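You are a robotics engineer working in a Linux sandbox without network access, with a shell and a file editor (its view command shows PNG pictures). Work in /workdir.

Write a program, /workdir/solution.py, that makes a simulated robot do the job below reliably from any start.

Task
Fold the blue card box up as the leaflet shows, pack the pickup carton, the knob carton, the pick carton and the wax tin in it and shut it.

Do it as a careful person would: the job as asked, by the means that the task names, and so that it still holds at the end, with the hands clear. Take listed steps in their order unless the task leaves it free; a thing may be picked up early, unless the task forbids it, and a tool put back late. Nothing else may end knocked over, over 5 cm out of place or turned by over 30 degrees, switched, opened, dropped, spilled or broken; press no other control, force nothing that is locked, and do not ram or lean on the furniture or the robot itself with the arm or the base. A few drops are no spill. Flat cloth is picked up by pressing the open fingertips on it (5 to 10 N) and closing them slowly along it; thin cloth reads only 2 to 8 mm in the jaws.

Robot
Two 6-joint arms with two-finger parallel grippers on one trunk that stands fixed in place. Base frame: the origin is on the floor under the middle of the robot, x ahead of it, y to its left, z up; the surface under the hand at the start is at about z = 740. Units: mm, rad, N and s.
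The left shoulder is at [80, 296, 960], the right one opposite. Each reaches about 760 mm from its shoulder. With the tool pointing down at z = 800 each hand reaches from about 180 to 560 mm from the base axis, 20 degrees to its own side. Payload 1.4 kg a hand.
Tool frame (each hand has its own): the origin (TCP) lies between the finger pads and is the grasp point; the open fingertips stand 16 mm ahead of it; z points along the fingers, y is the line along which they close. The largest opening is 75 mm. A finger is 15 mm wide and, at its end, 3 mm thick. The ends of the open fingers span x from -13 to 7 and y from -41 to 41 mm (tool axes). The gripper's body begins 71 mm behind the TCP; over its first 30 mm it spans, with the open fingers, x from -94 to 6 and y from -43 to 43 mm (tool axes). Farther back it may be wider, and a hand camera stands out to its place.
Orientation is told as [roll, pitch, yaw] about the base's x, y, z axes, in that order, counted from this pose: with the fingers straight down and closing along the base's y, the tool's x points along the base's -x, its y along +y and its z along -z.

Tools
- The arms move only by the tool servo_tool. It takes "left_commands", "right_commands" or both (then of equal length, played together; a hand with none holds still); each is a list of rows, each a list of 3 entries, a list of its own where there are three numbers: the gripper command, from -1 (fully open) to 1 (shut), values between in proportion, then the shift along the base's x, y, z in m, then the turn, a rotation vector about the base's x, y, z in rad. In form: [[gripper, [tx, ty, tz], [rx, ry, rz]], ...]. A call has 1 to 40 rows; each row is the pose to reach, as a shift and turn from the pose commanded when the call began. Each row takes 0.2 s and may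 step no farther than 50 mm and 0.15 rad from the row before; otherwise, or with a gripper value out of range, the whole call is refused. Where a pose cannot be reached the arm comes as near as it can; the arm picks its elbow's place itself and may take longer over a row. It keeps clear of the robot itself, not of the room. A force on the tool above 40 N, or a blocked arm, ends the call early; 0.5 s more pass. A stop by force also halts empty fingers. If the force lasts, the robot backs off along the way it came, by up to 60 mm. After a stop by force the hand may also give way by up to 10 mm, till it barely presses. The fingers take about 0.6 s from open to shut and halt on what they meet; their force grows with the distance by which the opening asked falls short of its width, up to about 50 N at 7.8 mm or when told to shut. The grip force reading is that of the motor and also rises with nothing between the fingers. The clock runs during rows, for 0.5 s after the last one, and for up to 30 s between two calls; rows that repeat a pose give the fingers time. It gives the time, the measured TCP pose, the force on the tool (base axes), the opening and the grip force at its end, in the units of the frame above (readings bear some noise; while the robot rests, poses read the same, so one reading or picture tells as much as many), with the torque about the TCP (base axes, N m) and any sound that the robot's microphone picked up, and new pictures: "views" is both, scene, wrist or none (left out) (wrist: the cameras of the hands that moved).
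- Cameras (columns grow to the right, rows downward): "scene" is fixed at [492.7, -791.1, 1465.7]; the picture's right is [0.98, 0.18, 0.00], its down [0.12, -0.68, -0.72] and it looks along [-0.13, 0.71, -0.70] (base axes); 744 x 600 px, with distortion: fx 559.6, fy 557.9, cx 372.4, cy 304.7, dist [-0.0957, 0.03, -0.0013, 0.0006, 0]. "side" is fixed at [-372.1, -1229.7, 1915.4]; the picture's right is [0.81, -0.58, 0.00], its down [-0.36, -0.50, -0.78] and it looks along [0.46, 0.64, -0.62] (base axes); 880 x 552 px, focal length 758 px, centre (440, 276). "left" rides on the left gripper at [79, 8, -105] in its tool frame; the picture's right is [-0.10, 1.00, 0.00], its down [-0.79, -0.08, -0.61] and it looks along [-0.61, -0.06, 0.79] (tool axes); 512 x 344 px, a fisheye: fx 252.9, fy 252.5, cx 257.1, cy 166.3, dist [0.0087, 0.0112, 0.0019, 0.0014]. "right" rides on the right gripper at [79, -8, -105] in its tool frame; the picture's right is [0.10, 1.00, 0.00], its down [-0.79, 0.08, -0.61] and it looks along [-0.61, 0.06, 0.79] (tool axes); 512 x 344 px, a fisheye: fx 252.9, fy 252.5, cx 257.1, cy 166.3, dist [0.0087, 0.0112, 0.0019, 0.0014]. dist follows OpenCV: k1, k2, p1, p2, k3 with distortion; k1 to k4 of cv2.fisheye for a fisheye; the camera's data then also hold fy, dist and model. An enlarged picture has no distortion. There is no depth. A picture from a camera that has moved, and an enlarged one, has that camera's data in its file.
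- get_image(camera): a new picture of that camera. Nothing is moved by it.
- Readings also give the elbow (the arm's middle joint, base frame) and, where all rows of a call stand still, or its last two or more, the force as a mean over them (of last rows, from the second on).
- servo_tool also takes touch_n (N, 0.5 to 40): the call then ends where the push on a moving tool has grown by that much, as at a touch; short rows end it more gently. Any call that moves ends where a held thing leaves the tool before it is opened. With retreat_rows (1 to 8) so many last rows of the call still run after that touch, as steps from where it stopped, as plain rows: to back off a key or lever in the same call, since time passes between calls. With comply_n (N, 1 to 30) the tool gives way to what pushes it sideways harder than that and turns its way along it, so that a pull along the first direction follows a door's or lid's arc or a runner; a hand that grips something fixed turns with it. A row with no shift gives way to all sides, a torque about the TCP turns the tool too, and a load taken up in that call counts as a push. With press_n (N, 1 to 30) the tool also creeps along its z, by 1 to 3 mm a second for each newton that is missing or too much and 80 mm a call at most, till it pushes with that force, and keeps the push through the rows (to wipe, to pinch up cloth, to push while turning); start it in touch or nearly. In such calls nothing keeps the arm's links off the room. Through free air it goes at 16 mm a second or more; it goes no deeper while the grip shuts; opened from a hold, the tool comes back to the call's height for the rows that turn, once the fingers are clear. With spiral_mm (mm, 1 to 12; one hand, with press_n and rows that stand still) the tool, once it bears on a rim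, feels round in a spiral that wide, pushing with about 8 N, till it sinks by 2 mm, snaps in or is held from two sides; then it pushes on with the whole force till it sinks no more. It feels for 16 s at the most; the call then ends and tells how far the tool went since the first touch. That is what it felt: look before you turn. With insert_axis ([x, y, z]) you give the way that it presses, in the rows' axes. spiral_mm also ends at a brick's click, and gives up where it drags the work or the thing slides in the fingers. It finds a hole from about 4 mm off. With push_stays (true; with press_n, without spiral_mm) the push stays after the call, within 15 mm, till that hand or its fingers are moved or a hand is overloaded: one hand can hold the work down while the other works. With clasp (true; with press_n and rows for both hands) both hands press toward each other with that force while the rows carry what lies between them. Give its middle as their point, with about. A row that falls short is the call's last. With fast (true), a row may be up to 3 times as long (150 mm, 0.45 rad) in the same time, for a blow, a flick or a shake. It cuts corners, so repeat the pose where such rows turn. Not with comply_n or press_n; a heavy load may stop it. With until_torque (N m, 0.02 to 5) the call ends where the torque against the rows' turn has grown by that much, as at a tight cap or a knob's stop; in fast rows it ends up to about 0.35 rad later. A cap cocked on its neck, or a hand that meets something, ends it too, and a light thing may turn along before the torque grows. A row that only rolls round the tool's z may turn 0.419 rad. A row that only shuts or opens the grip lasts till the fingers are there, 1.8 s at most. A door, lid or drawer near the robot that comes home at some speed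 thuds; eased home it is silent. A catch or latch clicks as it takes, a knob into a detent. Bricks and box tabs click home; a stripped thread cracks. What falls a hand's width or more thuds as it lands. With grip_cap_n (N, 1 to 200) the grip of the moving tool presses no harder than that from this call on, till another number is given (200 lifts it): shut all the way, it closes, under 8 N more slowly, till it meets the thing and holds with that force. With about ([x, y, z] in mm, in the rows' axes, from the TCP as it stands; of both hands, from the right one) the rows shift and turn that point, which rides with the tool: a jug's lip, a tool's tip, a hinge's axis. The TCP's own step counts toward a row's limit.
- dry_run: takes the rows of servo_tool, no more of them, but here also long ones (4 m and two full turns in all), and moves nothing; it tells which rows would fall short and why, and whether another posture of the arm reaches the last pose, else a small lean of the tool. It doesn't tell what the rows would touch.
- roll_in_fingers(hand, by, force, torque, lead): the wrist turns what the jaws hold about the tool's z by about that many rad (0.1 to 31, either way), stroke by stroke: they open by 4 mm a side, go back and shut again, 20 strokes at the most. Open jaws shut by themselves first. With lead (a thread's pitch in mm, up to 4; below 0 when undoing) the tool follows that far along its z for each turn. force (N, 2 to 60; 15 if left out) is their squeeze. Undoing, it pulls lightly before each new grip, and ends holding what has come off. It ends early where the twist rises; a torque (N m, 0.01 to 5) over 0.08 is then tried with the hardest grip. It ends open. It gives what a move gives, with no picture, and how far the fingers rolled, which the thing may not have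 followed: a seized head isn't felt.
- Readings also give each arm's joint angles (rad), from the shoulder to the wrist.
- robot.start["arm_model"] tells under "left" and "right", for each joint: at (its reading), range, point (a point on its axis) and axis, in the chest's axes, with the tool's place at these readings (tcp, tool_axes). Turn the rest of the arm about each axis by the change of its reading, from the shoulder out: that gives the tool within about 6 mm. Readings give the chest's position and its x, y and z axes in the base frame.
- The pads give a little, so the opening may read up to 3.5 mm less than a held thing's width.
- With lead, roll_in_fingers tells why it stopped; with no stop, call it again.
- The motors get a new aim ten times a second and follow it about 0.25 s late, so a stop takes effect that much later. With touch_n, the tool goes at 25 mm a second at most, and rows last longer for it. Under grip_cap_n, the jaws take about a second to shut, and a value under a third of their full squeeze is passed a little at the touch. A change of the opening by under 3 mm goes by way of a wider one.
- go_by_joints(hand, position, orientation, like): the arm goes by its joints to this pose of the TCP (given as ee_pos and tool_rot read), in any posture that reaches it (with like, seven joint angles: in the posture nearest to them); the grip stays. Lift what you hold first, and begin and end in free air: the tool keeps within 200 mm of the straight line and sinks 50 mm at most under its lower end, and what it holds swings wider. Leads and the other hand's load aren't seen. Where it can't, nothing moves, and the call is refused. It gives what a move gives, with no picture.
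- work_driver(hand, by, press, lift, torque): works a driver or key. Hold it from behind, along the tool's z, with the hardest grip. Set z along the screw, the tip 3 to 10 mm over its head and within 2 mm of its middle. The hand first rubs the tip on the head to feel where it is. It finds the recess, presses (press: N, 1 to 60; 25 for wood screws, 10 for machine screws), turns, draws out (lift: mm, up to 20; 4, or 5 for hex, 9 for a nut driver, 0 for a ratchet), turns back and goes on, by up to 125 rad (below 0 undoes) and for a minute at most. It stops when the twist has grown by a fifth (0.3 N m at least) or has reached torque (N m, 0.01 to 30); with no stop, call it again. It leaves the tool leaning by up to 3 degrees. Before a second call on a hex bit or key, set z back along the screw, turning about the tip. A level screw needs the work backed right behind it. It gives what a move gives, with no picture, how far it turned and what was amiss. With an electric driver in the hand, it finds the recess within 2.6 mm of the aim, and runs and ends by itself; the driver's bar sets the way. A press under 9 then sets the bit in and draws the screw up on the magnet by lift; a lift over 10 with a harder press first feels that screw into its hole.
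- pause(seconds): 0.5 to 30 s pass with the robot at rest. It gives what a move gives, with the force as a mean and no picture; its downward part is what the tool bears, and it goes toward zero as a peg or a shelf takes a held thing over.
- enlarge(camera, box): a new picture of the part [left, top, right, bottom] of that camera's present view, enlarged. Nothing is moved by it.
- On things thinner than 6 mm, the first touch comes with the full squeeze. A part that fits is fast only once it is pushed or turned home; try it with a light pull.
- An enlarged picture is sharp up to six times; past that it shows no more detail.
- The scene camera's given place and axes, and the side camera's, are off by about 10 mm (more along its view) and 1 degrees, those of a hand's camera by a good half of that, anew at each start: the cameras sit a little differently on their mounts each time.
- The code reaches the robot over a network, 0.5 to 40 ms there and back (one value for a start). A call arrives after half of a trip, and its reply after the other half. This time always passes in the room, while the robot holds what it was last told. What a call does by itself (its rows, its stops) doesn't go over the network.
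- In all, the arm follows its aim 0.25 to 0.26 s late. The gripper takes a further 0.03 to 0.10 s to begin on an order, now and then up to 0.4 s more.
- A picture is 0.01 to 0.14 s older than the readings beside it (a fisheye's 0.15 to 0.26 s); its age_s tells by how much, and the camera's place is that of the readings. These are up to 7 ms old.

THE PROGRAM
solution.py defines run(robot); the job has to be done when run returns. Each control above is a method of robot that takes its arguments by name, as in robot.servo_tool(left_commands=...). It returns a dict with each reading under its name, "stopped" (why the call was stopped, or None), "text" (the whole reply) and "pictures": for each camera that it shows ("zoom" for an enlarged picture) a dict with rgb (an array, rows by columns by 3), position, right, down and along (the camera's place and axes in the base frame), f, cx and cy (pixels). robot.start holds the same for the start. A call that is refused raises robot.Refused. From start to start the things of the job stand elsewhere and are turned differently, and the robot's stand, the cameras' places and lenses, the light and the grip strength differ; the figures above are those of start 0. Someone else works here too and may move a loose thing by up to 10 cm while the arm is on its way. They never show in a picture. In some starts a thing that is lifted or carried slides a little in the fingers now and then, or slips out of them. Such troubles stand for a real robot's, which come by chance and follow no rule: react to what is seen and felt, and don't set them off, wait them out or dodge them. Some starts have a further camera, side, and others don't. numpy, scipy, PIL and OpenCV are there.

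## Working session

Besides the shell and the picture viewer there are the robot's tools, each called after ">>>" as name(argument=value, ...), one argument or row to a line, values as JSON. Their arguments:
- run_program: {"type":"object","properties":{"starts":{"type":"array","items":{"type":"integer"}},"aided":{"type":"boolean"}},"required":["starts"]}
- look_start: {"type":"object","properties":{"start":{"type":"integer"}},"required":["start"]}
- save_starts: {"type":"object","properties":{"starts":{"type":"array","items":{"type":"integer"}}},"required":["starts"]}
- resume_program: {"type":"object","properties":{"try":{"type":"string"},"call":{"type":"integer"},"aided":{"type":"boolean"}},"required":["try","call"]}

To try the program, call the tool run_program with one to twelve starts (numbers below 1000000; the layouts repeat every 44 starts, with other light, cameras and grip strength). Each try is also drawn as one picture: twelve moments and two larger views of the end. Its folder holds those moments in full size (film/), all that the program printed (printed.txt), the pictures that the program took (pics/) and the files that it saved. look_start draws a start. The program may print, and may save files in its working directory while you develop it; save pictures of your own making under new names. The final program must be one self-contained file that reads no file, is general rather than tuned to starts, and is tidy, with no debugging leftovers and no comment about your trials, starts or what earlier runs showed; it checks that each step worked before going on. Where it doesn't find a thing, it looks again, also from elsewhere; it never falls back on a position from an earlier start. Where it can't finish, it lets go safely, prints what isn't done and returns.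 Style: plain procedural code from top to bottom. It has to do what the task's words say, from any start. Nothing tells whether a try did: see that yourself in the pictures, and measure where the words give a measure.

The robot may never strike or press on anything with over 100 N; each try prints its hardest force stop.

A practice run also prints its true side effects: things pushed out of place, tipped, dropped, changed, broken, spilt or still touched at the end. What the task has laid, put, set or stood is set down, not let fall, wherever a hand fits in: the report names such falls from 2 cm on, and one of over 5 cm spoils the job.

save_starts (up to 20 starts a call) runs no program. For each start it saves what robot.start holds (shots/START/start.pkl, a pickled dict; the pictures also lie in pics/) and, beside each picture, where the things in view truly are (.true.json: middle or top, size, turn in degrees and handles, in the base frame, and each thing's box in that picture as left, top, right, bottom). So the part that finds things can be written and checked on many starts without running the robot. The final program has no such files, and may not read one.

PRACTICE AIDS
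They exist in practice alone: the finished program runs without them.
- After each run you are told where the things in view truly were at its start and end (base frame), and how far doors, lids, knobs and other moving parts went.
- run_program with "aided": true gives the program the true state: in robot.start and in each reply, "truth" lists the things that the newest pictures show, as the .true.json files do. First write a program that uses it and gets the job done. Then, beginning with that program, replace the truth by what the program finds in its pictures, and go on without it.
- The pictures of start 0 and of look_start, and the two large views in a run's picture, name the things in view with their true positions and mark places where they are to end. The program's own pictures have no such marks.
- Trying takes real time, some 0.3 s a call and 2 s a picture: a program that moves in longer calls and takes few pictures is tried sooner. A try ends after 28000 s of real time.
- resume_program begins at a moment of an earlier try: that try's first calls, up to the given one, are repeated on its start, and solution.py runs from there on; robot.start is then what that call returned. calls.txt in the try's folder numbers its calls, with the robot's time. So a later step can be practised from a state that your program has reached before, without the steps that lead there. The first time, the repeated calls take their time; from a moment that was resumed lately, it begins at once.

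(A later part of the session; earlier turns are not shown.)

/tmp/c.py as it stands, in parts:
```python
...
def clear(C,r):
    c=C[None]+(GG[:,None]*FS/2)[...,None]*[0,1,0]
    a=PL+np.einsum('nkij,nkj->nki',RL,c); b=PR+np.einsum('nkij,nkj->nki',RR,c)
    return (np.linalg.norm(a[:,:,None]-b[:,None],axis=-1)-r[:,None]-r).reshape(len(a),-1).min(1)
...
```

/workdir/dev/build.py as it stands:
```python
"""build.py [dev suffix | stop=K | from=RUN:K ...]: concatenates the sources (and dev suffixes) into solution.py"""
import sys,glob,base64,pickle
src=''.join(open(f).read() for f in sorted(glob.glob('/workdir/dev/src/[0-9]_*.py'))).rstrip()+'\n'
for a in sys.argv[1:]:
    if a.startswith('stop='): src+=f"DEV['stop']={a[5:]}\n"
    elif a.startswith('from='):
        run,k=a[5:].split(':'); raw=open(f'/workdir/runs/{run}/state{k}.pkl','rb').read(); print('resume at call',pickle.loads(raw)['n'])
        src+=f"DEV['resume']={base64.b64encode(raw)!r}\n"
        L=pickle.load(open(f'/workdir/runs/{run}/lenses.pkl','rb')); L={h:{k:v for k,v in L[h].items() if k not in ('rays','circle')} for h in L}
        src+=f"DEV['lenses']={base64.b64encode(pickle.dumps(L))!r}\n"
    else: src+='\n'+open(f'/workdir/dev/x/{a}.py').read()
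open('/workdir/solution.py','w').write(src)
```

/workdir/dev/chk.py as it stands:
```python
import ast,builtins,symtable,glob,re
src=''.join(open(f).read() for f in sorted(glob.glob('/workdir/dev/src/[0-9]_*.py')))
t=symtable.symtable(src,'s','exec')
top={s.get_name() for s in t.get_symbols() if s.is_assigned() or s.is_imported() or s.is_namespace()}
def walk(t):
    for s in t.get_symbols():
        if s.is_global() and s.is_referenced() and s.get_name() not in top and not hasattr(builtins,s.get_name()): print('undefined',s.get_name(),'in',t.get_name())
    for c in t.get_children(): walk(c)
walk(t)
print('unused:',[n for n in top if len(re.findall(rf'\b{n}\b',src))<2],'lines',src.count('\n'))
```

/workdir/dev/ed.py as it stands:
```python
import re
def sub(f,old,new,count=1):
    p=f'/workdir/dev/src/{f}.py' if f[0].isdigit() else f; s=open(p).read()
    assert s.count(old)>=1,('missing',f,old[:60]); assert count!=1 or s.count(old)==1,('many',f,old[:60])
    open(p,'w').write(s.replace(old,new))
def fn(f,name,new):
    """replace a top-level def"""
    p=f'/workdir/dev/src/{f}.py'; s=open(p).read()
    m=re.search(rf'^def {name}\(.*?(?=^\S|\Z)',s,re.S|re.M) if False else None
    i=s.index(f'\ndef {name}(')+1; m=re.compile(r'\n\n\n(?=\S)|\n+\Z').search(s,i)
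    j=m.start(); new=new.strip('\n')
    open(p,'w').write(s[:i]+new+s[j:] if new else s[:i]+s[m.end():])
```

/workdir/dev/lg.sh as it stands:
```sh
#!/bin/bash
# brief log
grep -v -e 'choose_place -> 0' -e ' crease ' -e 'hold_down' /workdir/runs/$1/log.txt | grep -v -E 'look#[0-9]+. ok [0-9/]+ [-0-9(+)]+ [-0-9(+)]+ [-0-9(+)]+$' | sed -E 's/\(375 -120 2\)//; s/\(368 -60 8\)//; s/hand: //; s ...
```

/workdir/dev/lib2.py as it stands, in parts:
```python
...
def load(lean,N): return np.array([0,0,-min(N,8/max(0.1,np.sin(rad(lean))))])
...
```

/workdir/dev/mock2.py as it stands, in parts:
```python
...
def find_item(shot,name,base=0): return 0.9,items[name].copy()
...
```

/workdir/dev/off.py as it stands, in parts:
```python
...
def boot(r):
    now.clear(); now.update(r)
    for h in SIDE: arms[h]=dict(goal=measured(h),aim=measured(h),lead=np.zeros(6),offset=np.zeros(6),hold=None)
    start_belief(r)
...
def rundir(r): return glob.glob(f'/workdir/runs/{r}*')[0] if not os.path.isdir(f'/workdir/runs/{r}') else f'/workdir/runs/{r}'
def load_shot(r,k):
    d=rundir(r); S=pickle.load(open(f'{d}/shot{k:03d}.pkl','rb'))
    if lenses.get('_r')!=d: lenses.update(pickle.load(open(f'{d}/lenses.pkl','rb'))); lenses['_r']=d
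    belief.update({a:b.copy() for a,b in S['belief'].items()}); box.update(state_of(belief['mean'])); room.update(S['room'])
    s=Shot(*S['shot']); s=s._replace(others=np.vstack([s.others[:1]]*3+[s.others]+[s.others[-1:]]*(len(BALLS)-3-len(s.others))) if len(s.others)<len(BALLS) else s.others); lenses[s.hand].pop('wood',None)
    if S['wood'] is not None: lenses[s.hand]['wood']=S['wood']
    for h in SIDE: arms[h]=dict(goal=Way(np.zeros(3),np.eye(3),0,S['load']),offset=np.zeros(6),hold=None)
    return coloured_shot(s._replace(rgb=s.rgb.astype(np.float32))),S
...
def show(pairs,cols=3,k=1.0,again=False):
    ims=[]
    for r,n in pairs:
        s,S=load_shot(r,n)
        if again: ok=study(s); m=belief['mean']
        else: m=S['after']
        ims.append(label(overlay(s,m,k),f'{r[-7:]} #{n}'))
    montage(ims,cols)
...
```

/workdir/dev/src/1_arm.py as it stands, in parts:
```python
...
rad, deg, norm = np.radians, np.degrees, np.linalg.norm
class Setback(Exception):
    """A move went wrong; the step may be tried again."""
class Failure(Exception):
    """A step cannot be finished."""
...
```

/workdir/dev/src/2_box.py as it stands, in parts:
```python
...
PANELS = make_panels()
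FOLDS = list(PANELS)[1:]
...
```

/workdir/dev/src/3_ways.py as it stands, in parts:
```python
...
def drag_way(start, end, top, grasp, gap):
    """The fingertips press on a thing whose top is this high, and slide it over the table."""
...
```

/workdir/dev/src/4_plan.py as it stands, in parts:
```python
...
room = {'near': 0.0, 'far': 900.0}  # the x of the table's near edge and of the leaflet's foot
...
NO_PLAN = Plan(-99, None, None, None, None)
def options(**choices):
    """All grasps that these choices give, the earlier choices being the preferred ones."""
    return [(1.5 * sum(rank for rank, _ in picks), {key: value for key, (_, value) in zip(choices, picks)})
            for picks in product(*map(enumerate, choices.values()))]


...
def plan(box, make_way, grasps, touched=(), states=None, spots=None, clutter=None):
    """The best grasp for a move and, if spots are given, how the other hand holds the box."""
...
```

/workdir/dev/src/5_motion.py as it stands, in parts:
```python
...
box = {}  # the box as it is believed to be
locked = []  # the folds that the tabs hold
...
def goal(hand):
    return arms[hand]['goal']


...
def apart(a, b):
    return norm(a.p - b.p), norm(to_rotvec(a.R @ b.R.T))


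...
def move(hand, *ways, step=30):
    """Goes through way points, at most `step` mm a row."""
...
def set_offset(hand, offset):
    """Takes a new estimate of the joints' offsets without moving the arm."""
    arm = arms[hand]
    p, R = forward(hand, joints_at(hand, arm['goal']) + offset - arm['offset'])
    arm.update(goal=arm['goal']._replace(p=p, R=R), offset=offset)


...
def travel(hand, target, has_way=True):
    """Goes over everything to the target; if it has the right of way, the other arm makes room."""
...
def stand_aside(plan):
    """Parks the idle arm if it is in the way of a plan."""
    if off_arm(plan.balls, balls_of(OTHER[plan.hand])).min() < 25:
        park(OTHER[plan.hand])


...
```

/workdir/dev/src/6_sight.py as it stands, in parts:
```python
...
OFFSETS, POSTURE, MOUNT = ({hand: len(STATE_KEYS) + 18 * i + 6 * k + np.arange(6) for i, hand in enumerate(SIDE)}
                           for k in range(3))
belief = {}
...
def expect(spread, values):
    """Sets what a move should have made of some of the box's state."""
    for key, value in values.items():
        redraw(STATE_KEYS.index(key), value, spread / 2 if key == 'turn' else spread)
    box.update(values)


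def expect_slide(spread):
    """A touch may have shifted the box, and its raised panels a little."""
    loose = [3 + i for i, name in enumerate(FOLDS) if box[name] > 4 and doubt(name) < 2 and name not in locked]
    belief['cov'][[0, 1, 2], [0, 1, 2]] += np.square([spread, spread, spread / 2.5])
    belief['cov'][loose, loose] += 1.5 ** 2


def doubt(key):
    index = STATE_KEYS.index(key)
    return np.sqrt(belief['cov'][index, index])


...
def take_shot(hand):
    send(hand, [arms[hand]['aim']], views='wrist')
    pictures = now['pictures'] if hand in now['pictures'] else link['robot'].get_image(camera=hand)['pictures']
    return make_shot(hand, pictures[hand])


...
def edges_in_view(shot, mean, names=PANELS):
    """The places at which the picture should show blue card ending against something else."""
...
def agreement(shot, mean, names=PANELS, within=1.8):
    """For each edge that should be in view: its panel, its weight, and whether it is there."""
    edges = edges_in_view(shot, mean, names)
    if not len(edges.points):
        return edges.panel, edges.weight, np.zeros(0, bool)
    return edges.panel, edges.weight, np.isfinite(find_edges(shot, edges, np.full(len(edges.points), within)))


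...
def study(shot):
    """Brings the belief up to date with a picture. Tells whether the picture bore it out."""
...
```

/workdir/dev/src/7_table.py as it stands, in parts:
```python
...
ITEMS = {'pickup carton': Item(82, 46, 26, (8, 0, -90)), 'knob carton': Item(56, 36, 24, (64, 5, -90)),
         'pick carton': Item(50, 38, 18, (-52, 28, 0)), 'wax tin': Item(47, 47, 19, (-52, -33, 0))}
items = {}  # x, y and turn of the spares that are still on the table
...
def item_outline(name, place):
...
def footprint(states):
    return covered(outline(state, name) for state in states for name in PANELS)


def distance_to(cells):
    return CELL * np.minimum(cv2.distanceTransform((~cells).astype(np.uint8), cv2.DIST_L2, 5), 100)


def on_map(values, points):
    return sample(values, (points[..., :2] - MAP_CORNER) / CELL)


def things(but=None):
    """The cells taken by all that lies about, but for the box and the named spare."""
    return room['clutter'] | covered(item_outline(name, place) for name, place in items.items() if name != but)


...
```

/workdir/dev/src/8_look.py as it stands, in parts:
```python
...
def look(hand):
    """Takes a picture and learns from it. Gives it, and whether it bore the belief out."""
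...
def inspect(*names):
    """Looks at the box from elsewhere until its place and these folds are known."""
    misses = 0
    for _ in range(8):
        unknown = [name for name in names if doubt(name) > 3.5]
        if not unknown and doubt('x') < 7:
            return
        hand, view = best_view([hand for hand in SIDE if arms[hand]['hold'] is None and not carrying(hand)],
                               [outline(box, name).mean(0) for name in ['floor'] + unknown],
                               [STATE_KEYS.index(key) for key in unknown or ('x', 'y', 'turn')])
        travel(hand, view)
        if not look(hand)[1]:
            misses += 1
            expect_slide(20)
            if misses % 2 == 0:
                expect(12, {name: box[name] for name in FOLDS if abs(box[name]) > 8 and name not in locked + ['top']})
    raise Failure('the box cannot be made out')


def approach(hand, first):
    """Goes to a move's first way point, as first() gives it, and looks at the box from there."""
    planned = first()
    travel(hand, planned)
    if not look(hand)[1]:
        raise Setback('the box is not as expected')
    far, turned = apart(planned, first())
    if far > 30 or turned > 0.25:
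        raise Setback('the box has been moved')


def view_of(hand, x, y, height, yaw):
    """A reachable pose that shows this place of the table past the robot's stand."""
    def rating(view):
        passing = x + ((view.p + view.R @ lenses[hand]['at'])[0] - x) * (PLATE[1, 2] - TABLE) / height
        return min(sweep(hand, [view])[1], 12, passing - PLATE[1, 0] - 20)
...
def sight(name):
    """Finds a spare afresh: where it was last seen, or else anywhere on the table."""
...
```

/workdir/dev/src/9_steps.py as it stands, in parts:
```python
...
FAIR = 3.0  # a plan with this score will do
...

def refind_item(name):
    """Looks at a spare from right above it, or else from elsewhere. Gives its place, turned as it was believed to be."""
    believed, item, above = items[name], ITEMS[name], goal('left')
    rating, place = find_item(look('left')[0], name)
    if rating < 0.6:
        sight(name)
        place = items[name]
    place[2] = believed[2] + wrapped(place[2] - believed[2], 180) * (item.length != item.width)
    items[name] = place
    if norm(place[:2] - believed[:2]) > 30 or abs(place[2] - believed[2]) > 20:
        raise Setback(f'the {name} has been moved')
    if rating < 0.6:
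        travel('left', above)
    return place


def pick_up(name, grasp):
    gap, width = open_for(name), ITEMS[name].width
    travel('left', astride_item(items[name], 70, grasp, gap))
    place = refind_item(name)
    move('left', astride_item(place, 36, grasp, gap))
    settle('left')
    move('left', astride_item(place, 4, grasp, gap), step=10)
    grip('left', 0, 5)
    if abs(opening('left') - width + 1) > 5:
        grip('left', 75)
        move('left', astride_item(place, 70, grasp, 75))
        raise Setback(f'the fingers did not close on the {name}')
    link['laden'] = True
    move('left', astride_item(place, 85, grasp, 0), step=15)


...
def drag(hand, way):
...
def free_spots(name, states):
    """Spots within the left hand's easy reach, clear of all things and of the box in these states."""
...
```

```bash
cd /workdir/dev; cat > e1.py <<'E'
exec(open('ed.py').read())
fn('9_steps','drag_nearer','''def plan_drag(name, spots):
    """How the left hand slides a spare toward one of the spots. Gives the plan and the end."""
    start, space = np.r_[items[name][:2], 0], distance_to(things(name) | footprint([box]))
    ends = [start + np.r_[spot - start[:2], 0] * min(1, 140 / norm(spot - start[:2]))
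            for spot in spots if norm(spot - start[:2]) > 40]
    ends.sort(key=lambda end: 0.2 * norm(end - [60, 300, 0]) - min(on_map(space, np.linspace(start, end, 8)[2:]).min(), 55))
    grasps = options(hand=('left',), yaw=(-15, -35, 5, 30, -60, 60, 90, -90, 120), pitch=(-12, 0, -24, 12, -34, 24, -42, -48, -53))
    best = (NO_PLAN, None)
    for end in ends[:5]:
        drawn_in = plan(box, lambda grasp: drag_way(start, end, ITEMS[name].height, grasp, 14), grasps)
        best = max(best, (drawn_in, end), key=lambda option: option[0].score)
        if best[0].score > FAIR:
            break
    return best


def drag_nearer(name, spots):
    """Slides a spare that the fingers cannot close on toward one of the spots."""
    best, end = plan_drag(name, spots)
    if best.score < -4:
        raise Failure(f'the {name} is out of reach')

    def way(place, gap):
        return drag_way(np.r_[place[:2], 0], end, ITEMS[name].height, best.grasp, gap)
    stand_aside(best)
    travel('left', way(items[name], 75)[0])
    drag('left', way(refind_item(name), 14))
    items[name] = end
    sight(name)
''')
E
python3 e1.py; cat > t2.py <<'E'
exec(open('off.py').read())
from multiprocessing import Pool
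S=pickle.load(open(rundir('095_start0')+'/state7.pkl','rb'))
boot(pickle.load(open('/workdir/shots/0/start.pkl','rb')))
for a,b in ((belief,'belief'),(box,'box'),(items,'items'),(room,'room')): a.update(S[b])
room['clutter'][:]=False; room['near']=140; room['far']=900
def f(xy):
    x,y=xy; name='knob carton'; items.clear(); items[name]=np.array([x,y,143.])
    if on_map(distance_to(footprint([box])),item_outline(name,items[name])).min()<6: return '  ##'
    spots=free_spots(name,())
    b,e=plan_drag(name,spots)
    return f'{b.score:4.0f}'
xs=[175,190,205,220,245,280,340,420,500,560,620,680,720,760]; ys=list(range(-150,520,50))
with Pool(4) as P: r=P.map(f,[(x,y) for y in ys for x in xs])
print('    ',*[f'{x:4d}' for x in xs])
for i,y in enumerate(ys): print(f'{y:4d}',*r[i*len(xs):(i+1)*len(xs)])
print({k:round(v) for k,v in box.items()})
E
time python3 t2.py; nproc
```

```text
      175  190  205  220  245  280  340  420  500  560  620  680  720  760
-150   -8   -7   -4   -4   ##   ##   ##   ##   ##    6  -45  -99  -99  -99
-100   -6    2    3    1   ##   ##   ##   ##   ##    8    3  -80  -99  -99
 -50    1    5    6    4   ##   ##   ##   ##   ##   12   11  -34  -99  -99
   0   -2    5    7    3   ##   ##   ##   ##   ##   17   13    1  -61  -99
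  50    1    8   12   13   13   17   18   ##   19   17   14   11  -24  -91
 100    1    9   15   15   18   19   21   21   22   19   17   13    2  -62
 150    1    9   15   16   18   19   21   22   22   19   17   13   11  -40
 200    1    9   15   17   18   21   21   22   22   19   17   14   11  -27
 250    1    8   15   17   18   21   21   22   22   19   17   14   11  -19
 300    1    8   15   17   18   21   21   22   22   22   17   14   11  -13
 350    1    8   15   17   18   20   21   22   22   19   17   14   11  -15
 400    1    9   15   15   18   19   21   22   22   19   17   13    8  -25
 450    1    9   15   15   18   19   21   22   22   19   17   13    8  -42
 500    8   10   15   16   19   19   21   22   22   19   14   10   -1  -68
{'x': 371, 'y': -68, 'turn': 8, 'front': 88, 'top': 90, 'inner': 90, 'back': 15, 'lid': 0, 'flap': 56, 'side+': 90, 'front ear+': 90, 'back ear+': 88, 'wing+': 96, 'side-': 91, 'front ear-': 90, 'back ear-': 99, 'wing-': 95}
2
real	0m22.770s
user	0m43.607s
sys	0m0.151s
```

```bash
cd /workdir/dev; cat > e1.py <<'E'
exec(open('ed.py').read())
sub('9_steps','''    """How the left hand slides a spare toward one of the spots. Gives the plan and the end."""''','''    """How a hand slides a spare toward one of the spots. Gives the plan and the end."""''')
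sub('9_steps','''    grasps = options(hand=('left',), yaw=(-15, -35, 5, 30, -60, 60, 90, -90, 120), pitch=(-12, 0, -24, 12, -34, 24, -42, -48, -53))''','''    grasps = options(hand=('left', 'right'), yaw=(-15, -35, 5, 30, -60, 60, 90, -90, 120),
                     pitch=(-12, 0, -24, 12, -34, 24, -42, -48, -53))''')
sub('9_steps','''    travel('left', way(items[name], 75)[0])
    drag('left', way(refind_item(name), 14))
    items[name] = end
''','''    travel(best.hand, way(items[name], 75)[0])
    drag(best.hand, way(refind_item(best.hand, name), 14))
    items[name] = end
''')
sub('9_steps','def refind_item(name):','def refind_item(hand, name):')
sub('9_steps','''ITEMS[name], goal('left')
    rating, place = find_item(look('left')[0], name)
    if rating < 0.6:
        sight(name)''','''ITEMS[name], goal(hand)
    rating, place = find_item(look(hand)[0], name)
    if rating < 0.6:
        sight(name)''')
sub('9_steps',"travel('left', above)","travel(hand, above)")
sub('9_steps',"place = refind_item(name)","place = refind_item('left', name)")
E
python3 e1.py; ./lg.sh 095_start3 | cut -c1-190 | tail -82
```

```text
 144 258 make_room -> P(15 {right, flip: 1, along: -35, pitch: -3} None) 14s
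 144 258 lift side- right {right, flip: 1, along: -35, pitch: -3}
 160 286 STOP stopped in row 12 (right hand): the held thing left the tool; the commanded pose is now the measured one
 168 298 look#32r ok 58/59 458(-8) -145(-7) -18(-1) S+=94/90 S-=3/3
 168 298 make_room -> P(14 {right, flip: 1, along: 0, pitch: -3} None) 4s
 168 298 lift side- right {right, flip: 1, along: 0, pitch: 3}
 186 328 look#34r ok 43/48 455(-10) -145(-8) -18(-1) S+=93/90 S-=20?/19
 188 334 look#35r ok 127/138 455(-10) -145(-8) -18(-1) S-=19/19
 188 334 bend side- 157 
 188 334 make_room -> P(12 {right, flip: 1, along: -45, pitch: -12} (-20, 110)) 5s
 191 347 look#36l ok 59/66 455(-10) -145(-8) -18(-1) BE+=-40/-19
 212 373 overbend 12 calls 19N true 148
 216 383 look#38r ok 99/107 458(-9) -145(-8) -17(-1) S-=89/89 FE-=2?/-18 BE-=-17/-18
 216 383 == 2 the front ears cpu 43
 216 383 move_box 
 219 394 look#39r ok 84/90 458(-9) -145(-8) -17(-1) BE+=-39/-20 FE-=5/-18
 226 404 look#40r ok 90/97 377(-9) -119(-6) 2(-1) BE+=-39/-20 FE-=4/-18
 226 404 make_room -> P(18 {left, pitch: -6} (0, -50)) 4s
 226 404 make_room -> P(21 {right, flip: 1, along: 0, pitch: -3} None) 0s
 226 404 lift inner right {right, flip: 1, along: 0, pitch: -3}
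 228 409 look#41r ok 56/65 377(-9) -119(-6) 2(-1) FE-=4/-18
 246 432 look#42r ok 24/26 378(-8) -118(-4) 1(-2) IW=14/15 FE-=4/-18
 246 432 fold front ear+ 78 145 158 
 246 432 bend front ear+ 145 
 246 432 make_room -> P(18 {left, yaw: 0, lean: 20, pitch: -30} (0, -50)) 0s
 248 437 look#43r ok 81/88 377(-9) -119(-5) 1(-2) BE+=-39/-20 FE-=4/-18
 252 445 look#44l ok 44/63 379(-7) -122(-8) 2(-1) BE+=-39/-20 FE-=4/-17
 263 467 look#45l ok 60/66 379(-7) -121(-7) 2(-1) S+=85/81 FE+=82/83 BE+=-39/-20
 263 467 fold front ear- 78 145 158 
 263 467 bend front ear- 145 
 263 467 make_room -> P(21 {left, yaw: 0, lean: 20, pitch: 0} (0, -50)) 0s
 265 470 look#46r ok 73/81 378(-8) -121(-7) 1(-2) S+=84/81 BE+=-39/-20 S-=93/89
 269 477 look#47l ok 87/110 377(-9) -122(-8) 2(-1) S+=85/81 BE+=-39/-20 FE-=6/-17
 280 498 look#48l ok 117/140 378(-8) -122(-8) 2(-1) S+=84/81 BE+=-39/-20 S-=85/84 FE-=89/89
 280 498 == 3 the front wall cpu 50
 280 498 roll_front
 280 498 make_room -> P(21 {left, pitch: -6} (0, -50)) 0s
 280 498 seat +
 283 509 look#49r ok 90/92 379(-7) -121(-7) 2(-1) BE+=-39/-20
 287 514 seat -
 290 524 look#50l ok 100/111 379(-8) -121(-7) 2(-0) S+=92/92
 296 539 look#51r ok 100/107 379(-8) -120(-6) 2(-0) BE+=-39/-20
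 300 547 look#52l ok 75/85 380(-7) -121(-7) 1(-1) BE+=-39/-20
 327 584 squeeze_front -> True 0s
 329 588 press_front 0
 331 590 look#53l ok 59/73 381(-8) -120(-5) 0(-2) WT=80/75 IW=100/104 BE+=-39/-20
 335 592 TEXT 01], [0.0, 1.0, 0.0], [-0.0001, 0.0, 1.0]] heard: click, click
 339 600 == 4 the back ears cpu 52
 339 600 fold back ear+ 83 150 162 
 339 600 bend back ear+ 150 
 339 600 make_room -> P(17 {right, yaw: 0, lean: 20, pitch: -30} (0, 15)) 0s
 346 612 look#55r BAD 3/39 380(-9) -121(-6) 0(-2) BE+=-39/-20
 346 612 !! Setback the box is not as expected
 346 612 back_off
 352 620 bend back ear+ 150 
 354 624 look#56r ok 117/147 382(-7) -120(-5) 1(-1) BE+=-39/-20
 354 624 make_room -> P(17 {right, yaw: 0, lean: 20, pitch: -30} (0, 15)) 1s
 356 627 look#57l ok 33/37 382(-7) -120(-5) 1(-1) BE+=-39/-20
 360 634 look#58r BAD 12/40 382(-7) -120(-5) 1(-1) BE+=-39/-20
 360 634 !! Setback the box is not as expected
 360 634 back_off
 366 642 bend back ear+ 150 
 368 646 look#59r ok 135/157 382(-7) -121(-6) 1(-1) BE+=-39/-20
 368 646 make_room -> P(17 {right, yaw: 0, lean: 20, pitch: -30} (0, 15)) 1s
 370 648 look#60l ok 36/41 382(-7) -121(-6) 1(-1) BE+=-39/-20
 374 655 look#61r BAD 2/43 382(-7) -121(-6) 1(-1) BE+=-39/-20
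 374 655 !! Setback the box is not as expected
 374 655 back_off
 380 662 bend back ear+ 150 
 382 665 look#62l ok 136/163 383(-6) -119(-4) 1(-1) BE+=-39/-20
 382 665 make_room -> P(17 {right, yaw: 0, lean: 20, pitch: -30} (0, 15)) 1s
 384 668 look#63l ok 36/43 383(-6) -121(-6) 1(-1) BE+=-39/-20
 389 673 look#64r BAD 15/36 383(-6) -121(-6) 1(-1) BE+=-39/-20
 389 673 !! Setback the box is not as expected
 389 673 back_off
 394 680 bend back ear+ 150 
 396 683 look#65l ok 100/131 384(-5) -126(-11) 1(-1) BE+=-39/-20
 396 683 make_room -> P(17 {right, yaw: 0, lean: 20, pitch: -30} (0, 15)) 1s
 398 686 look#66l ok 33/43 382(-7) -124(-9) 1(-1) BE+=-39/-20
 403 692 look#67r BAD 6/46 382(-7) -124(-9) 1(-1) BE+=-39/-20
 403 692 !! Setback the box is not as expected
 403 692 !! Failure the box is not as expected
```

```bash
cd /workdir/dev; sed -n '/^def plan_crease/,$p' src/9_steps.py
```

```text
def plan_crease(state, name, over):
    """The plan for a lift, rated also by how well the panel can then be folded there."""
    best = plan_lift(state, name)
    if over and best.score > 0:
        return best._replace(score=min(best.score, plan_fold({**state, name: 17}, name, over).score + 2))
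    return best


def crease(name, over, station, least=9):
    """Lifts a flat panel until a finger can get under its edge."""
    def once(tilt, least):
        inspect(name)
        if box[name] >= least:
            return
        best = make_room(lambda state: plan_crease(state, name, over), station)
        stand_aside(best)
        lift(name, best.hand, {**best.grasp, 'pitch': best.grasp['pitch'] * tilt})
        inspect(name)
    for tilt in (1, -1, 0, 2, 1, -1, 0):
        persist(once, tilt, least, tries=4)
    if box[name] < 7:
        raise Failure(f'the {name} does not come off the table')


def overbend(hand, name, grasp, over):
    """Pushes an upright panel on to `over` degrees, harder wherever it stalls."""
    origin, axes = hinge(box, name)

    def reached():
        pose = true_pose(hand)
        _, out, up = (pose.p + pose.R @ (TIP + [0, grasp['flip'] * pose.gap / 2, 0]) - origin) @ axes
        up -= 8 * abs(sin(grasp['pitch']))
        return wrapped(deg(np.arctan2(up, out) + HALF_CARD / np.hypot(out, up)) - 90) + 90
    angle, added = np.clip(reached(), 80, over), 0.0
    for _ in range(16):
        aim = min(angle + 14, over + 2)
        move(hand, on_face(box, name, grasp, aim, 0.8, added, (aim - angle) / 2), step=8)
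        before, angle = angle, max(reached(), 80)
        if angle > over - 3 or added > 14:
            return
        if angle - before < 0.4 * (aim - before):
            added += 1.7 if 'side' in name and angle > 125 else 0.8


def bend(name, over, station):
    """One hand holds the box down while the other bends a panel to `over` degrees."""
    best = make_room(lambda state: plan_fold(state, name, over), station)
    hand, holder, ear = best.hand, OTHER[best.hand], 'ear' in name
    (u, v), R = best.hold
    hold_down(holder, u, v, R, 14 if ear else 18)
    approach(hand, lambda: fold_way(box, name, best.grasp, over)[0][0])
    before, swing, _, after = fold_way(box, name, best.grasp, over)
    if not ear:
        brace(holder, goal(holder).load[:3] + 2.5 * hinge(box, name)[1][:, 1])
    move(hand, *before)
    settle(hand, 1.5)
    expect(15, {name: 0.62 * (over - 9)})
    if ear:
        expect(5, {PANELS[name].parent: box[PANELS[name].parent]})
        move(hand, *swing, step=12)
        settle(hand, 0, 3)
    else:
        expect(15, {other: -20 for other in carried_by([name]) if 'ear' in other})  # the card under them bends the ears outward
        move(hand, *swing, step=7)
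        overbend(hand, name, best.grasp, over)
    wait(3.5)
    move(hand, *after, step=15)
    let_go(holder)
    look(hand)
    inspect(name)


def fold(name, least, over, most, station):
    """Folds a panel until it stays at `least` degrees, overbending it to between `over` and `most` degrees."""
    before = -99
    for _ in range(6):
        persist(inspect, name)
        missed, before = box[name] < before + 3, box[name]
        if before >= least:
            return
        if 'ear' not in name:
            crease(name, over, station, 18 if missed else 9)
        persist(bend, name, over, station)
        if box[name] > least - 6 and over == most:
            return
        if box[name] > 0.75 * least:
            over = min(most, over + max(5, (least + 4 - box[name]) / 0.62))
    if box[name] < least - 8:
        raise Failure(f'the {name} stays at {box[name]:.0f} degrees')


def fold_sides():
    def cost(name):
        return choose_place(lambda state: plan_crease(state, name, 157), FRONT_STATION)[0]
    for name in sorted(('side-', 'side+'), key=cost):
        fold(name, 86, 157, 164, FRONT_STATION)


def plan_front(state):
    """Rates a place for all the work at the front."""
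    best = plan_roll({**state, 'inner': 15, 'front ear+': 85, 'front ear-': 85})
    for name in ('front ear+', 'front ear-'):
        if best.score > 0 and state[name] < 60:
            best = best._replace(score=min(best.score, plan_fold(state, name, 145).score))
    return best


def fold_front_ears():
    persist(make_room, plan_front, FRONT_STATION)
    crease('inner', None, FRONT_STATION)
    for mark in '+-':
        fold('front ear' + mark, 78, 145, 158, FRONT_STATION)


def seat(mark):
    """Sets a side wall upright, so that its ear is low enough for the front wall's top to pass."""
    best = plan_seat(box, mark)
    if best.score > 0:
        stand_aside(best)
        approach(best.hand, lambda: seat_way(box, mark, best.grasp)[0])
        way = seat_way(box, mark, best.grasp)
        move(best.hand, way[1])
        settle(best.hand, 1.5, 1)
        expect(3, {'side' + mark: 88})
        move(best.hand, *way[2:4], way[3], step=4)
        move(best.hand, *way[4:], step=15)


def roll_front():
    """Raises the front wall and turns the inner wall down over the ears. Tells whether its tabs caught."""
    inspect('front', 'inner')
    if box['front'] < 10:
        crease('inner', None, FRONT_STATION, 7)
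    best = make_room(plan_front, FRONT_STATION)
    if box['front'] < 10:
        for mark in '+-':
            seat(mark)
    (u, v), R = best.hold
    grasp = best.grasp
    hold_down('right', u, v, R, 14)
    approach('left', lambda: shifted(roll_way(box, grasp)[0], 10 * frame(box)[0][:, 1] + 40 * UP))
    way, ahead = roll_way(box, grasp), frame(box)[0][:, 1]
    move('left', shifted(way[0], 10 * ahead))
    settle('left', 2, 1)
    expect(20, {'front': 70, 'inner': 60})
    expect(2, {'top': 55})
    move('left', *way[:7], step=10)
    brace('right', 3 * ahead - 18 * UP)
    for pose in way[7:]:
        move('left', pose, step=10)
    move('left', astride_front(box, grasp, 26, 32, 9), step=5)
    for down in (12, 16, 20):
        move('left', astride_front(box, grasp, 18, 32, down), step=4)
        if true_pose('left').p[2] < goal('left').p[2] + 6:
            break
    let_go('right')
    move('right', shifted(goal('right'), 60 * UP - 90 * ahead))
    caught = squeeze_front(grasp) or squeeze_front(grasp)
    grip('left', 75, 4)
    move('left', shifted(goal('left'), 75 * UP))
    return caught


def squeeze_front(grasp):
    """Squeezes the doubled wall and strokes it downward. Tells whether the inner wall then stays."""
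    move('left', *(astride_front(box, grasp, 17, gap, down) for gap, down in ((26, 8), (21, 5), (14, 2))), step=3)
    grip('left', 0, 5)
    grip('left', 7.5)
    move('left', astride_front(box, grasp, 10, 7.5, 18), astride_front(box, grasp, 4, 7.5, 24), step=3)
    grip('left', 11)
    grip('left', 0, 4)
    for gap in (7, 12):
        grip('left', gap)
        wait(0.5)
    move('left', astride_front(box, grasp, 4, 12), step=3)
    return now['left_finger_force'] < 2.5 and opening('left') < 13.5


def press_front(u):
    """Presses on the doubled front wall, so that its tabs go into their slots."""
    def at(height, down=0.0):
        return fingertip(over_floor(box, u, 77, height), leaning(box, 0, -3), 0, -down * UP)
    approach('left', lambda: at(95))
    move('left', at(63))
    settle('left')
    move('left', at(52), step=4)
    for down in (15, 27):
        move('left', at(54, down), step=4)
    move('left', at(56), step=8)
    move('left', at(95))


def lock_front():
    link['clicks'] = 0
    for _ in range(4):
        if persist(roll_front):
            expect(2, {'front': 90, 'top': 80, 'inner': 100, 'front ear+': 90, 'front ear-': 90, 'side+': 90, 'side-': 90})
            for u in (0, 45, -45):
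                if u == 0 or link['clicks'] < 2:
                    persist(press_front, u)
            if link['clicks']:
                locked.extend(('front', 'top', 'inner', 'front ear+', 'front ear-', 'side+', 'side-'))
                expect(1, dict.fromkeys(locked, 90))
                return
    raise Failure('the tabs do not hold')


def fold_back_ears():
    for mark in '+-':
        fold('back ear' + mark, 83, 150, 162, LID_STATION)


def fold_lid_edges():
    for mark in '+-':
        fold('wing' + mark, 89, 164, 170, LID_STATION)
    fold('flap', 52, 103, 115, LID_STATION)


# ---------------------------------------------------------------- packing and shutting

def plan_lid(state):
    """Rates a place for the work with the lid, for which the arms have little room."""
    off = [abs(state['x'] - LID_STATION['x']), abs(state['y'] - LID_STATION['y']) - 28,
           2.5 * abs(state['turn'] - LID_STATION['turn'])]
    return NO_PLAN._replace(score=16 - max(off))


def swing_back():
    """Swings the back wall up by the flap, far enough for it to stay off the table."""
    make_room(plan_lid, LID_STATION)
    hold_down('left', 0, 10, leaning(box, 0, 0, 28), 15)

    def raised_to(angle):
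        return {**box, 'back': angle, 'lid': angle / 12, 'flap': box['flap'] + 8 - angle / 4}
    approach('right', lambda: pinch_flap(raised_to(box['back'] + 3), 30, 75))
    angles = np.linspace(box['back'] + 3, 58, 11)
    move('right', pinch_flap(raised_to(angles[0]), 30), step=15)
    settle('right', 1.5)
    grip('right', 0, 5)
    up = [pinch_flap(raised_to(angle), 0, force=1.2) for angle in angles[1:]]
    down = [{**box, 'back': angle, 'lid': 1} for angle in (48, 40, 32, 24)]
    expect(8, {'back': 18})
    expect(4, {'lid': 1, 'flap': box['flap']})
    move('right', *up, step=12)
    move('right', *(pinch_flap(state, 0) for state in down), step=12)
    grip('right', 30)
    move('right', pinch_flap(down[-1], 30, 75))
    let_go('left')
    look('right')
    inspect('back')


def raise_back():
    for _ in range(3):
        persist(swing_back)
        if box['back'] > 11:
            return
    raise Failure('the back wall does not stay up')


def pack_all():
    for name in ITEMS:
        persist(pack, name, tries=7)


def lower_lid():
    """The right hand brings the lid over from behind, while the left holds the box by its contents."""
    def push(states):
        move('right', *(behind_lid(state, 1.3 if state['back'] <= 75 else 1.6) for state in states), step=12)
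    holding = box['back'] + box['lid'] < 112
    if holding:
        make_room(plan_lid, LID_STATION)
        hold_down('left', -4, 10, leaning(box, 0, 0, 40), 11, 29)
    else:
        park('left')
    approach('right', lambda: shifted(behind_lid(box, 0, 35), 90 * UP - 20 * frame(box)[0][:, 1]))
    ahead = frame(box)[0][:, 1]
    move('right', behind_lid(box, 0, 35), behind_lid(box, 0, 10))
    settle('right', 2, 1)
    corners = np.maximum([(0, 0), (75, 12), (90, 40), (90, 66)], (box['back'], box['lid']))
    states = [{**box, 'back': back, 'lid': lid}
              for a, b in zip(corners, corners[1:]) for back, lid in np.linspace(a, b, 10)[1:]]
    expect(15, {'back': 50, 'lid': 45})
    if holding:
        free = np.argmin([off_panels(balls_of('left'), [state], LID_FOLDS) > 2 for state in states[1:]] + [False])
        push(states[:free + 1])
        states, way = states[free:], goal('left')
        move('left', shifted(way, 2 * UP), step=8)
        move('left', shifted(way, 75 * ahead + 52 * UP), shifted(way, 200 * ahead + 70 * UP))
        arms['left']['hold'] = None
    push(states)
    settle('right', 1.5)
    expect(4, {'back': 89, 'lid': states[-1]['lid']})
    expect_slide(4)


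def facing_box():
    """A pose of the left hand that shows the box's front and is clear of the lid wherever it swings."""
    return fingertip(over_floor(box, -55, 170, 125), leaning(box, 0, 0, 42), 75)


def take_lid_over():
    """The left hand goes astride the lid's ridge, and the right one behind the box as a stop."""
    travel('left', facing_box(), False)
    look('left')
    ahead, state = frame(box)[0][:, 1], {**box, 'back': 90, 'lid': box['back'] + box['lid'] - 90, 'flap': box['flap'] + 2}
    expect(15, {'back': 60, 'lid': 55})
    first = astride_ridge(state, lean=42, gap=75, above=5)
    move('left', shifted(first, 60 * ahead + 35 * UP), shifted(first, 15 * ahead + 30 * UP), first)
    settle('left', 1.5)
    move('left', astride_ridge(state, 1.2, lean=42, gap=75), step=5)
    way = behind_lid(state, 0, 3)
    move('right', way, shifted(way, 5 * UP - 60 * ahead), step=12)
    move('right', fingertip(over_floor(box, 0, -120, 130), leaning(box, 0, 0, -25)), behind_box(box, 70), behind_box(box, 8))
    settle('right', 1.5, 1)
    move('right', behind_box(box, -3), behind_box(box, -1, 12), step=4)
    move('right', behind_box(box, -1, 12, 2))
    arms['right']['hold'] = (10, -88)
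    astride = astride_ridge(state, 1.2, clear=7)
    leans = np.linspace(42, deg(np.arcsin(-astride.R[:, 2] @ ahead)), 6)[1:]
    move('left', *(astride_ridge(state, 1.2, lean=lean, gap=75) for lean in leans), astride, step=12)
    return state


def tuck_flap(state):
    """The left hand bends the flap between its fingers, lowers it behind the front wall and presses the lid home."""
    def squeezing(flap, lid):
        return astride_ridge({**state, 'flap': flap, 'lid': lid}, 1.2, 0.07 * (flap - state['flap']))

    def pressing(lid, force, lean=8, gap=58, above=0):
        return astride_ridge({**state, 'lid': lid}, force, lean=lean, gap=gap, above=above)
    bias = steer('left', [squeezing(flap, 65) for flap in np.linspace(state['flap'], 85, 4)[1:]], np.zeros(3))
    for flap in (110, 116, 121):
        for lid in (63, 63, 68):
            bias = steer('left', [squeezing(flap, lid)], bias)
        if steer('left', [squeezing(flap, 73), squeezing(flap - 4, 77.5)], bias)[2] > bias[2] - 5:
            break
    else:
        raise Setback('the flap lands on the front wall')
    gap = goal('left').gap
    steer('left', [pressing(78, 2, 35, gap), pressing(80, 2, 20, gap + 4), pressing(82, 2)], bias / 2)
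    move('left', pressing(86, 3), pressing(90, 4), pressing(91, 8), step=5)
    wait(3)
    move('left', pressing(90, 0), pressing(90, 0, above=12), step=4)
    move('left', pressing(90, 0, above=70))
    let_go('right')
    move('right', shifted(goal('right'), 70 * UP - 90 * frame(box)[0][:, 1]))
    expect(2, {'flap': 88})


def press_lid():
    """Presses a lid home whose flap is in."""
    hold_down('left', 0, 55, leaning(box, 0, 0, 10), 10, 56)
    wait(5)
    let_go('left')
    move('left', shifted(goal('left'), 50 * UP))


def is_shut():
    return box['back'] > 82 and box['back'] + box['lid'] > 174


def shut_once():
    inspect('back', 'lid')
    if is_shut():
        return
    if box['back'] + box['lid'] > 164 and box['flap'] > 76:
        press_lid()
    else:
        inspect('flap')
        lower_lid()
        tuck_flap(take_lid_over())
    expect(15, {'back': 90, 'lid': 90})
    move('left', facing_box())
    park('right')
    look('left')
    inspect('back', 'lid')


def shut():
    for _ in range(5):
        persist(shut_once)
        if is_shut():
            return
    raise Failure('the lid does not stay shut')


def withdraw():
    """Sets down what is still carried and takes both hands out of the way."""
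    if carrying('left'):
        pose = true_pose('left')
        move('left', shifted(pose._replace(gap=0), (TABLE + 22 - pose.p[2]) * UP), step=8)
        grip('left', 75)
        back_off()
    for hand in SIDE:
        park(hand)


STEPS = [('finding the things', lambda: persist(survey)), ('the side walls', fold_sides), ('the front ears', fold_front_ears),
         ('the front wall', lock_front), ('the back ears', fold_back_ears), ('the wings and the flap', fold_lid_edges),
         ('the back wall', raise_back), ('packing', pack_all), ('shutting', shut)]


def begin(robot):
    link.update(robot=robot, clicks=0, laden=False, lots=np.random.default_rng(0))
    now.update(robot.start)
    for hand in SIDE:
        arms[hand] = dict(goal=measured(hand), aim=measured(hand), lead=np.zeros(6), offset=np.zeros(6), hold=None)
    start_belief(robot.start)


def run(robot):
    begin(robot)
    for index, (_, step) in enumerate(STEPS):
        try:
            caution.update(DARING)
            step()
        except Failure as reason:
            print(f'Stopped: {reason}. Not done:', ', '.join(name for name, _ in STEPS[index:]))
            break
    try:
        persist(withdraw, tries=3)
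    except Failure as reason:
        print(f'The hands could not be parked: {reason}')
```

```bash
cd /workdir/dev; cat evstudy.py; python3 - <<'E'
exec(open('off.py').read())
show([('095_start3',n) for n in (36,38,39,43,55,56)],3,1.0)
E
```

```text
exec(open('/workdir/dev/off.py').read())
out={}
for r in sys.argv[2:]:
    for f in sorted(glob.glob(rundir(r)+'/shot*.pkl')):
        n=int(f[-7:-4])
        if n<13 or (r.startswith('094') and n>113): continue
        shot,S=load_shot(r,n); T=S['T']; locked[:]=['front','top','inner','front ear+','front ear-','side+','side-'] if box['inner']>80 and doubt('inner')<2 else []
        ok=study(shot); _,w,th=agreement(shot,belief['mean'])
        err=[abs(box[k]-T[k]) for k in FOLDS if k in T and doubt(k)<3.5 and k not in locked]
        out[r,n]=(ok,(w*th).sum(),w.sum(),max(err,default=0),box['x']-T.get('x',np.nan),box['y']-T.get('y',np.nan))
pickle.dump(out,open(sys.argv[1],'wb'))
a=np.array(list(out.values()),float); print(len(a),'BAD',(a[:,0]==0).sum(),'found',a[:,1].sum().round(),'/',a[:,2].sum().round(),'err>6',(a[:,3]>6).sum(),'mean',a[:,3].mean().round(2))
```

View /tmp/m.png

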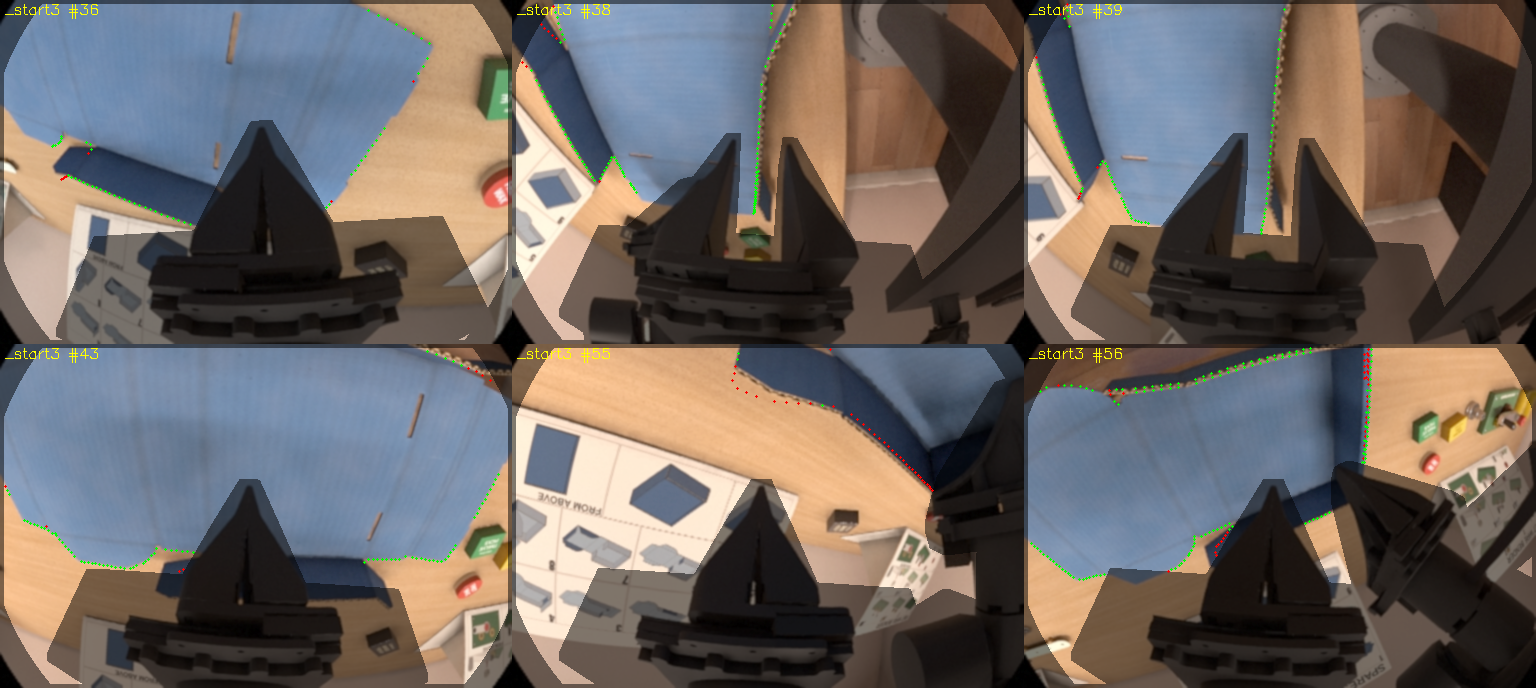

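```bash
cd /workdir/dev; cat > t3.py <<'E'
exec(open('off.py').read())
ims=[]
for n in (55,58,61,64,67):
    shot,S=load_shot('095_start3',n); T=S['T']
    locked[:]=['front','top','inner','front ear+','front ear-','side+','side-']
    inview={list(PANELS)[i] for i in edges_in_view(shot,belief['mean']).panel}
    expect(12,{k:box[k] for k in FOLDS if k in inview and abs(box[k])>8 and k not in locked})
    t=time.time(); ok=study(shot); _,w,th=agreement(shot,belief['mean'])
    print(n,inview,ok,(w*th).sum(),w.sum(),{k:(round(box[k]),round(doubt(k),1),T.get(k)) for k in ('x','y','turn','back ear+','side+')},time.time()-t)
E
python3 t3.py
```

```text
55 {'back ear+', 'side+'} True 23.0 35.0 {'x': (381, np.float64(2.6), 389.0), 'y': (-120, np.float64(2.4), -115.0), 'turn': (1, np.float64(0.7), 2.0), 'back ear+': (-20, np.float64(1.3), -19.7), 'side+': (90, np.float64(0.9), 90.0)} 0.6477556228637695
58 {'back ear+', 'side+'} True 22.0 33.0 {'x': (383, np.float64(2.5), 389.0), 'y': (-121, np.float64(2.4), -115.0), 'turn': (1, np.float64(0.7), 2.0), 'back ear+': (-20, np.float64(1.3), -19.7), 'side+': (90, np.float64(0.8), 90.0)} 0.7300646305084229
61 {'back ear+', 'side+'} True 24.0 35.0 {'x': (383, np.float64(2.5), 389.0), 'y': (-121, np.float64(2.4), -115.0), 'turn': (1, np.float64(0.7), 2.0), 'back ear+': (-20, np.float64(1.3), -19.7), 'side+': (90, np.float64(0.7), 90.0)} 0.6668264865875244
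64 {'back ear+', 'side+'} True 22.0 32.0 {'x': (383, np.float64(2.6), 389.0), 'y': (-120, np.float64(2.5), -115.0), 'turn': (1, np.float64(0.7), 2.0), 'back ear+': (-20, np.float64(1.3), -19.7), 'side+': (91, np.float64(0.7), 90.0)} 0.6796958446502686
67 {'back ear+', 'side+'} True 28.0 37.0 {'x': (383, np.float64(2.6), 389.0), 'y': (-123, np.float64(2.4), -115.0), 'turn': (1, np.float64(0.7), 2.0), 'back ear+': (-19, np.float64(1.2), -19.7), 'side+': (91, np.float64(0.6), 90.0)} 0.6101639270782471
```

```bash
cd /workdir/dev; cat > e1.py <<'E'
exec(open('ed.py').read())
fn('8_look','look','''def raised_folds():
    """The folds that are bent and free to move."""
    return [name for name in FOLDS if abs(box[name]) > 8 and name not in locked + ['top']]


def study_afresh(shot):
    """Studies a picture again, as if the angles of the raised panels in it were not known."""
    cov, shown = belief['cov'].copy(), edges_in_view(shot, belief['mean']).panel
    doubted = {name: box[name] for name in raised_folds() if list(PANELS).index(name) in shown and doubt(name) <= 6}
    expect(12, doubted)
    if doubted and study(shot):
        return True
    belief['cov'] = cov
    return False


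def look(hand):
    """Takes a picture and learns from it. Gives it, and whether it bore the belief out."""
    shot = take_shot(hand)
    fits = study(shot) or study_afresh(shot)
    if fits:
        set_offset(hand, rad(belief['mean'][OFFSETS[hand]] + belief['mean'][POSTURE[hand]]))
    return shot, fits
''')
sub('8_look','''                expect(12, {name: box[name] for name in FOLDS if abs(box[name]) > 8 and name not in locked + ['top']})
    raise Failure('the box cannot be made out')
''','''                expect(12, {name: box[name] for name in raised_folds()})
    if doubt('x') >= 7:
        raise Failure('the box cannot be made out')
    expect(3, {name: box[name] for name in names if doubt(name) > 3.5})  # hidden from all sides, so as it should be
''')
fn('8_look','approach','''def approach(hand, first):
    """Goes to a move's first way point, as first() gives it, and makes sure of the box from there or from elsewhere."""
    planned = first()
    travel(hand, planned)
    fits = look(hand)[1]
    if not fits:
        expect_slide(20)
        inspect()
    far, turned = apart(planned, first())
    if far > 30 or turned > 0.25:
        raise Setback('the box has been moved')
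    if not fits:
        travel(hand, first())
        look(hand)
''')
E
python3 e1.py; python3 build.py log; python3 chk.py; cat mockall.sh; ./mockall.sh 2 3 4 6; tail -qn1 /tmp/mock{2,3,4,6}.txt; grep -c TIGHT /tmp/mock{2,3,4,6}.txt
```

```text
unused: ['run'] lines 2523
#!/bin/bash
export OMP_NUM_THREADS=1 OPENBLAS_NUM_THREADS=1
echo "$@" | tr ' ' '\n' | xargs -P2 -I{} sh -c 'python3 /workdir/dev/mock2.py {} 1 > /tmp/mock{}.txt 2>&1'
for s in "$@"; do f=/tmp/mock$s.txt; echo "$s: moves $(grep -c move_box $f) aside $(grep -c put_aside $f) drag $(grep -c drag_nearer $f) tight $(grep -c TIGHT $f) setb $(grep -c '!! Set' $f) | $(tail -1 $f | sed -E 's/ +/ /g' | cut -c1-110)"; done
2: moves 4 aside 3 drag 1 tight 4 setb 0 |  500 965 DONE cpu 45
3: moves 5 aside 3 drag 1 tight 2 setb 0 |  506 981 DONE cpu 52
4: moves 4 aside 3 drag 1 tight 1 setb 0 |  499 992 DONE cpu 60
6: moves 4 aside 2 drag 1 tight 2 setb 0 |  484 962 DONE cpu 72
 500   965 DONE cpu 45
 506   981 DONE cpu 52
 499   992 DONE cpu 60
 484   962 DONE cpu 72
/tmp/mock2.txt:4
/tmp/mock3.txt:2
/tmp/mock4.txt:1
/tmp/mock6.txt:2
```

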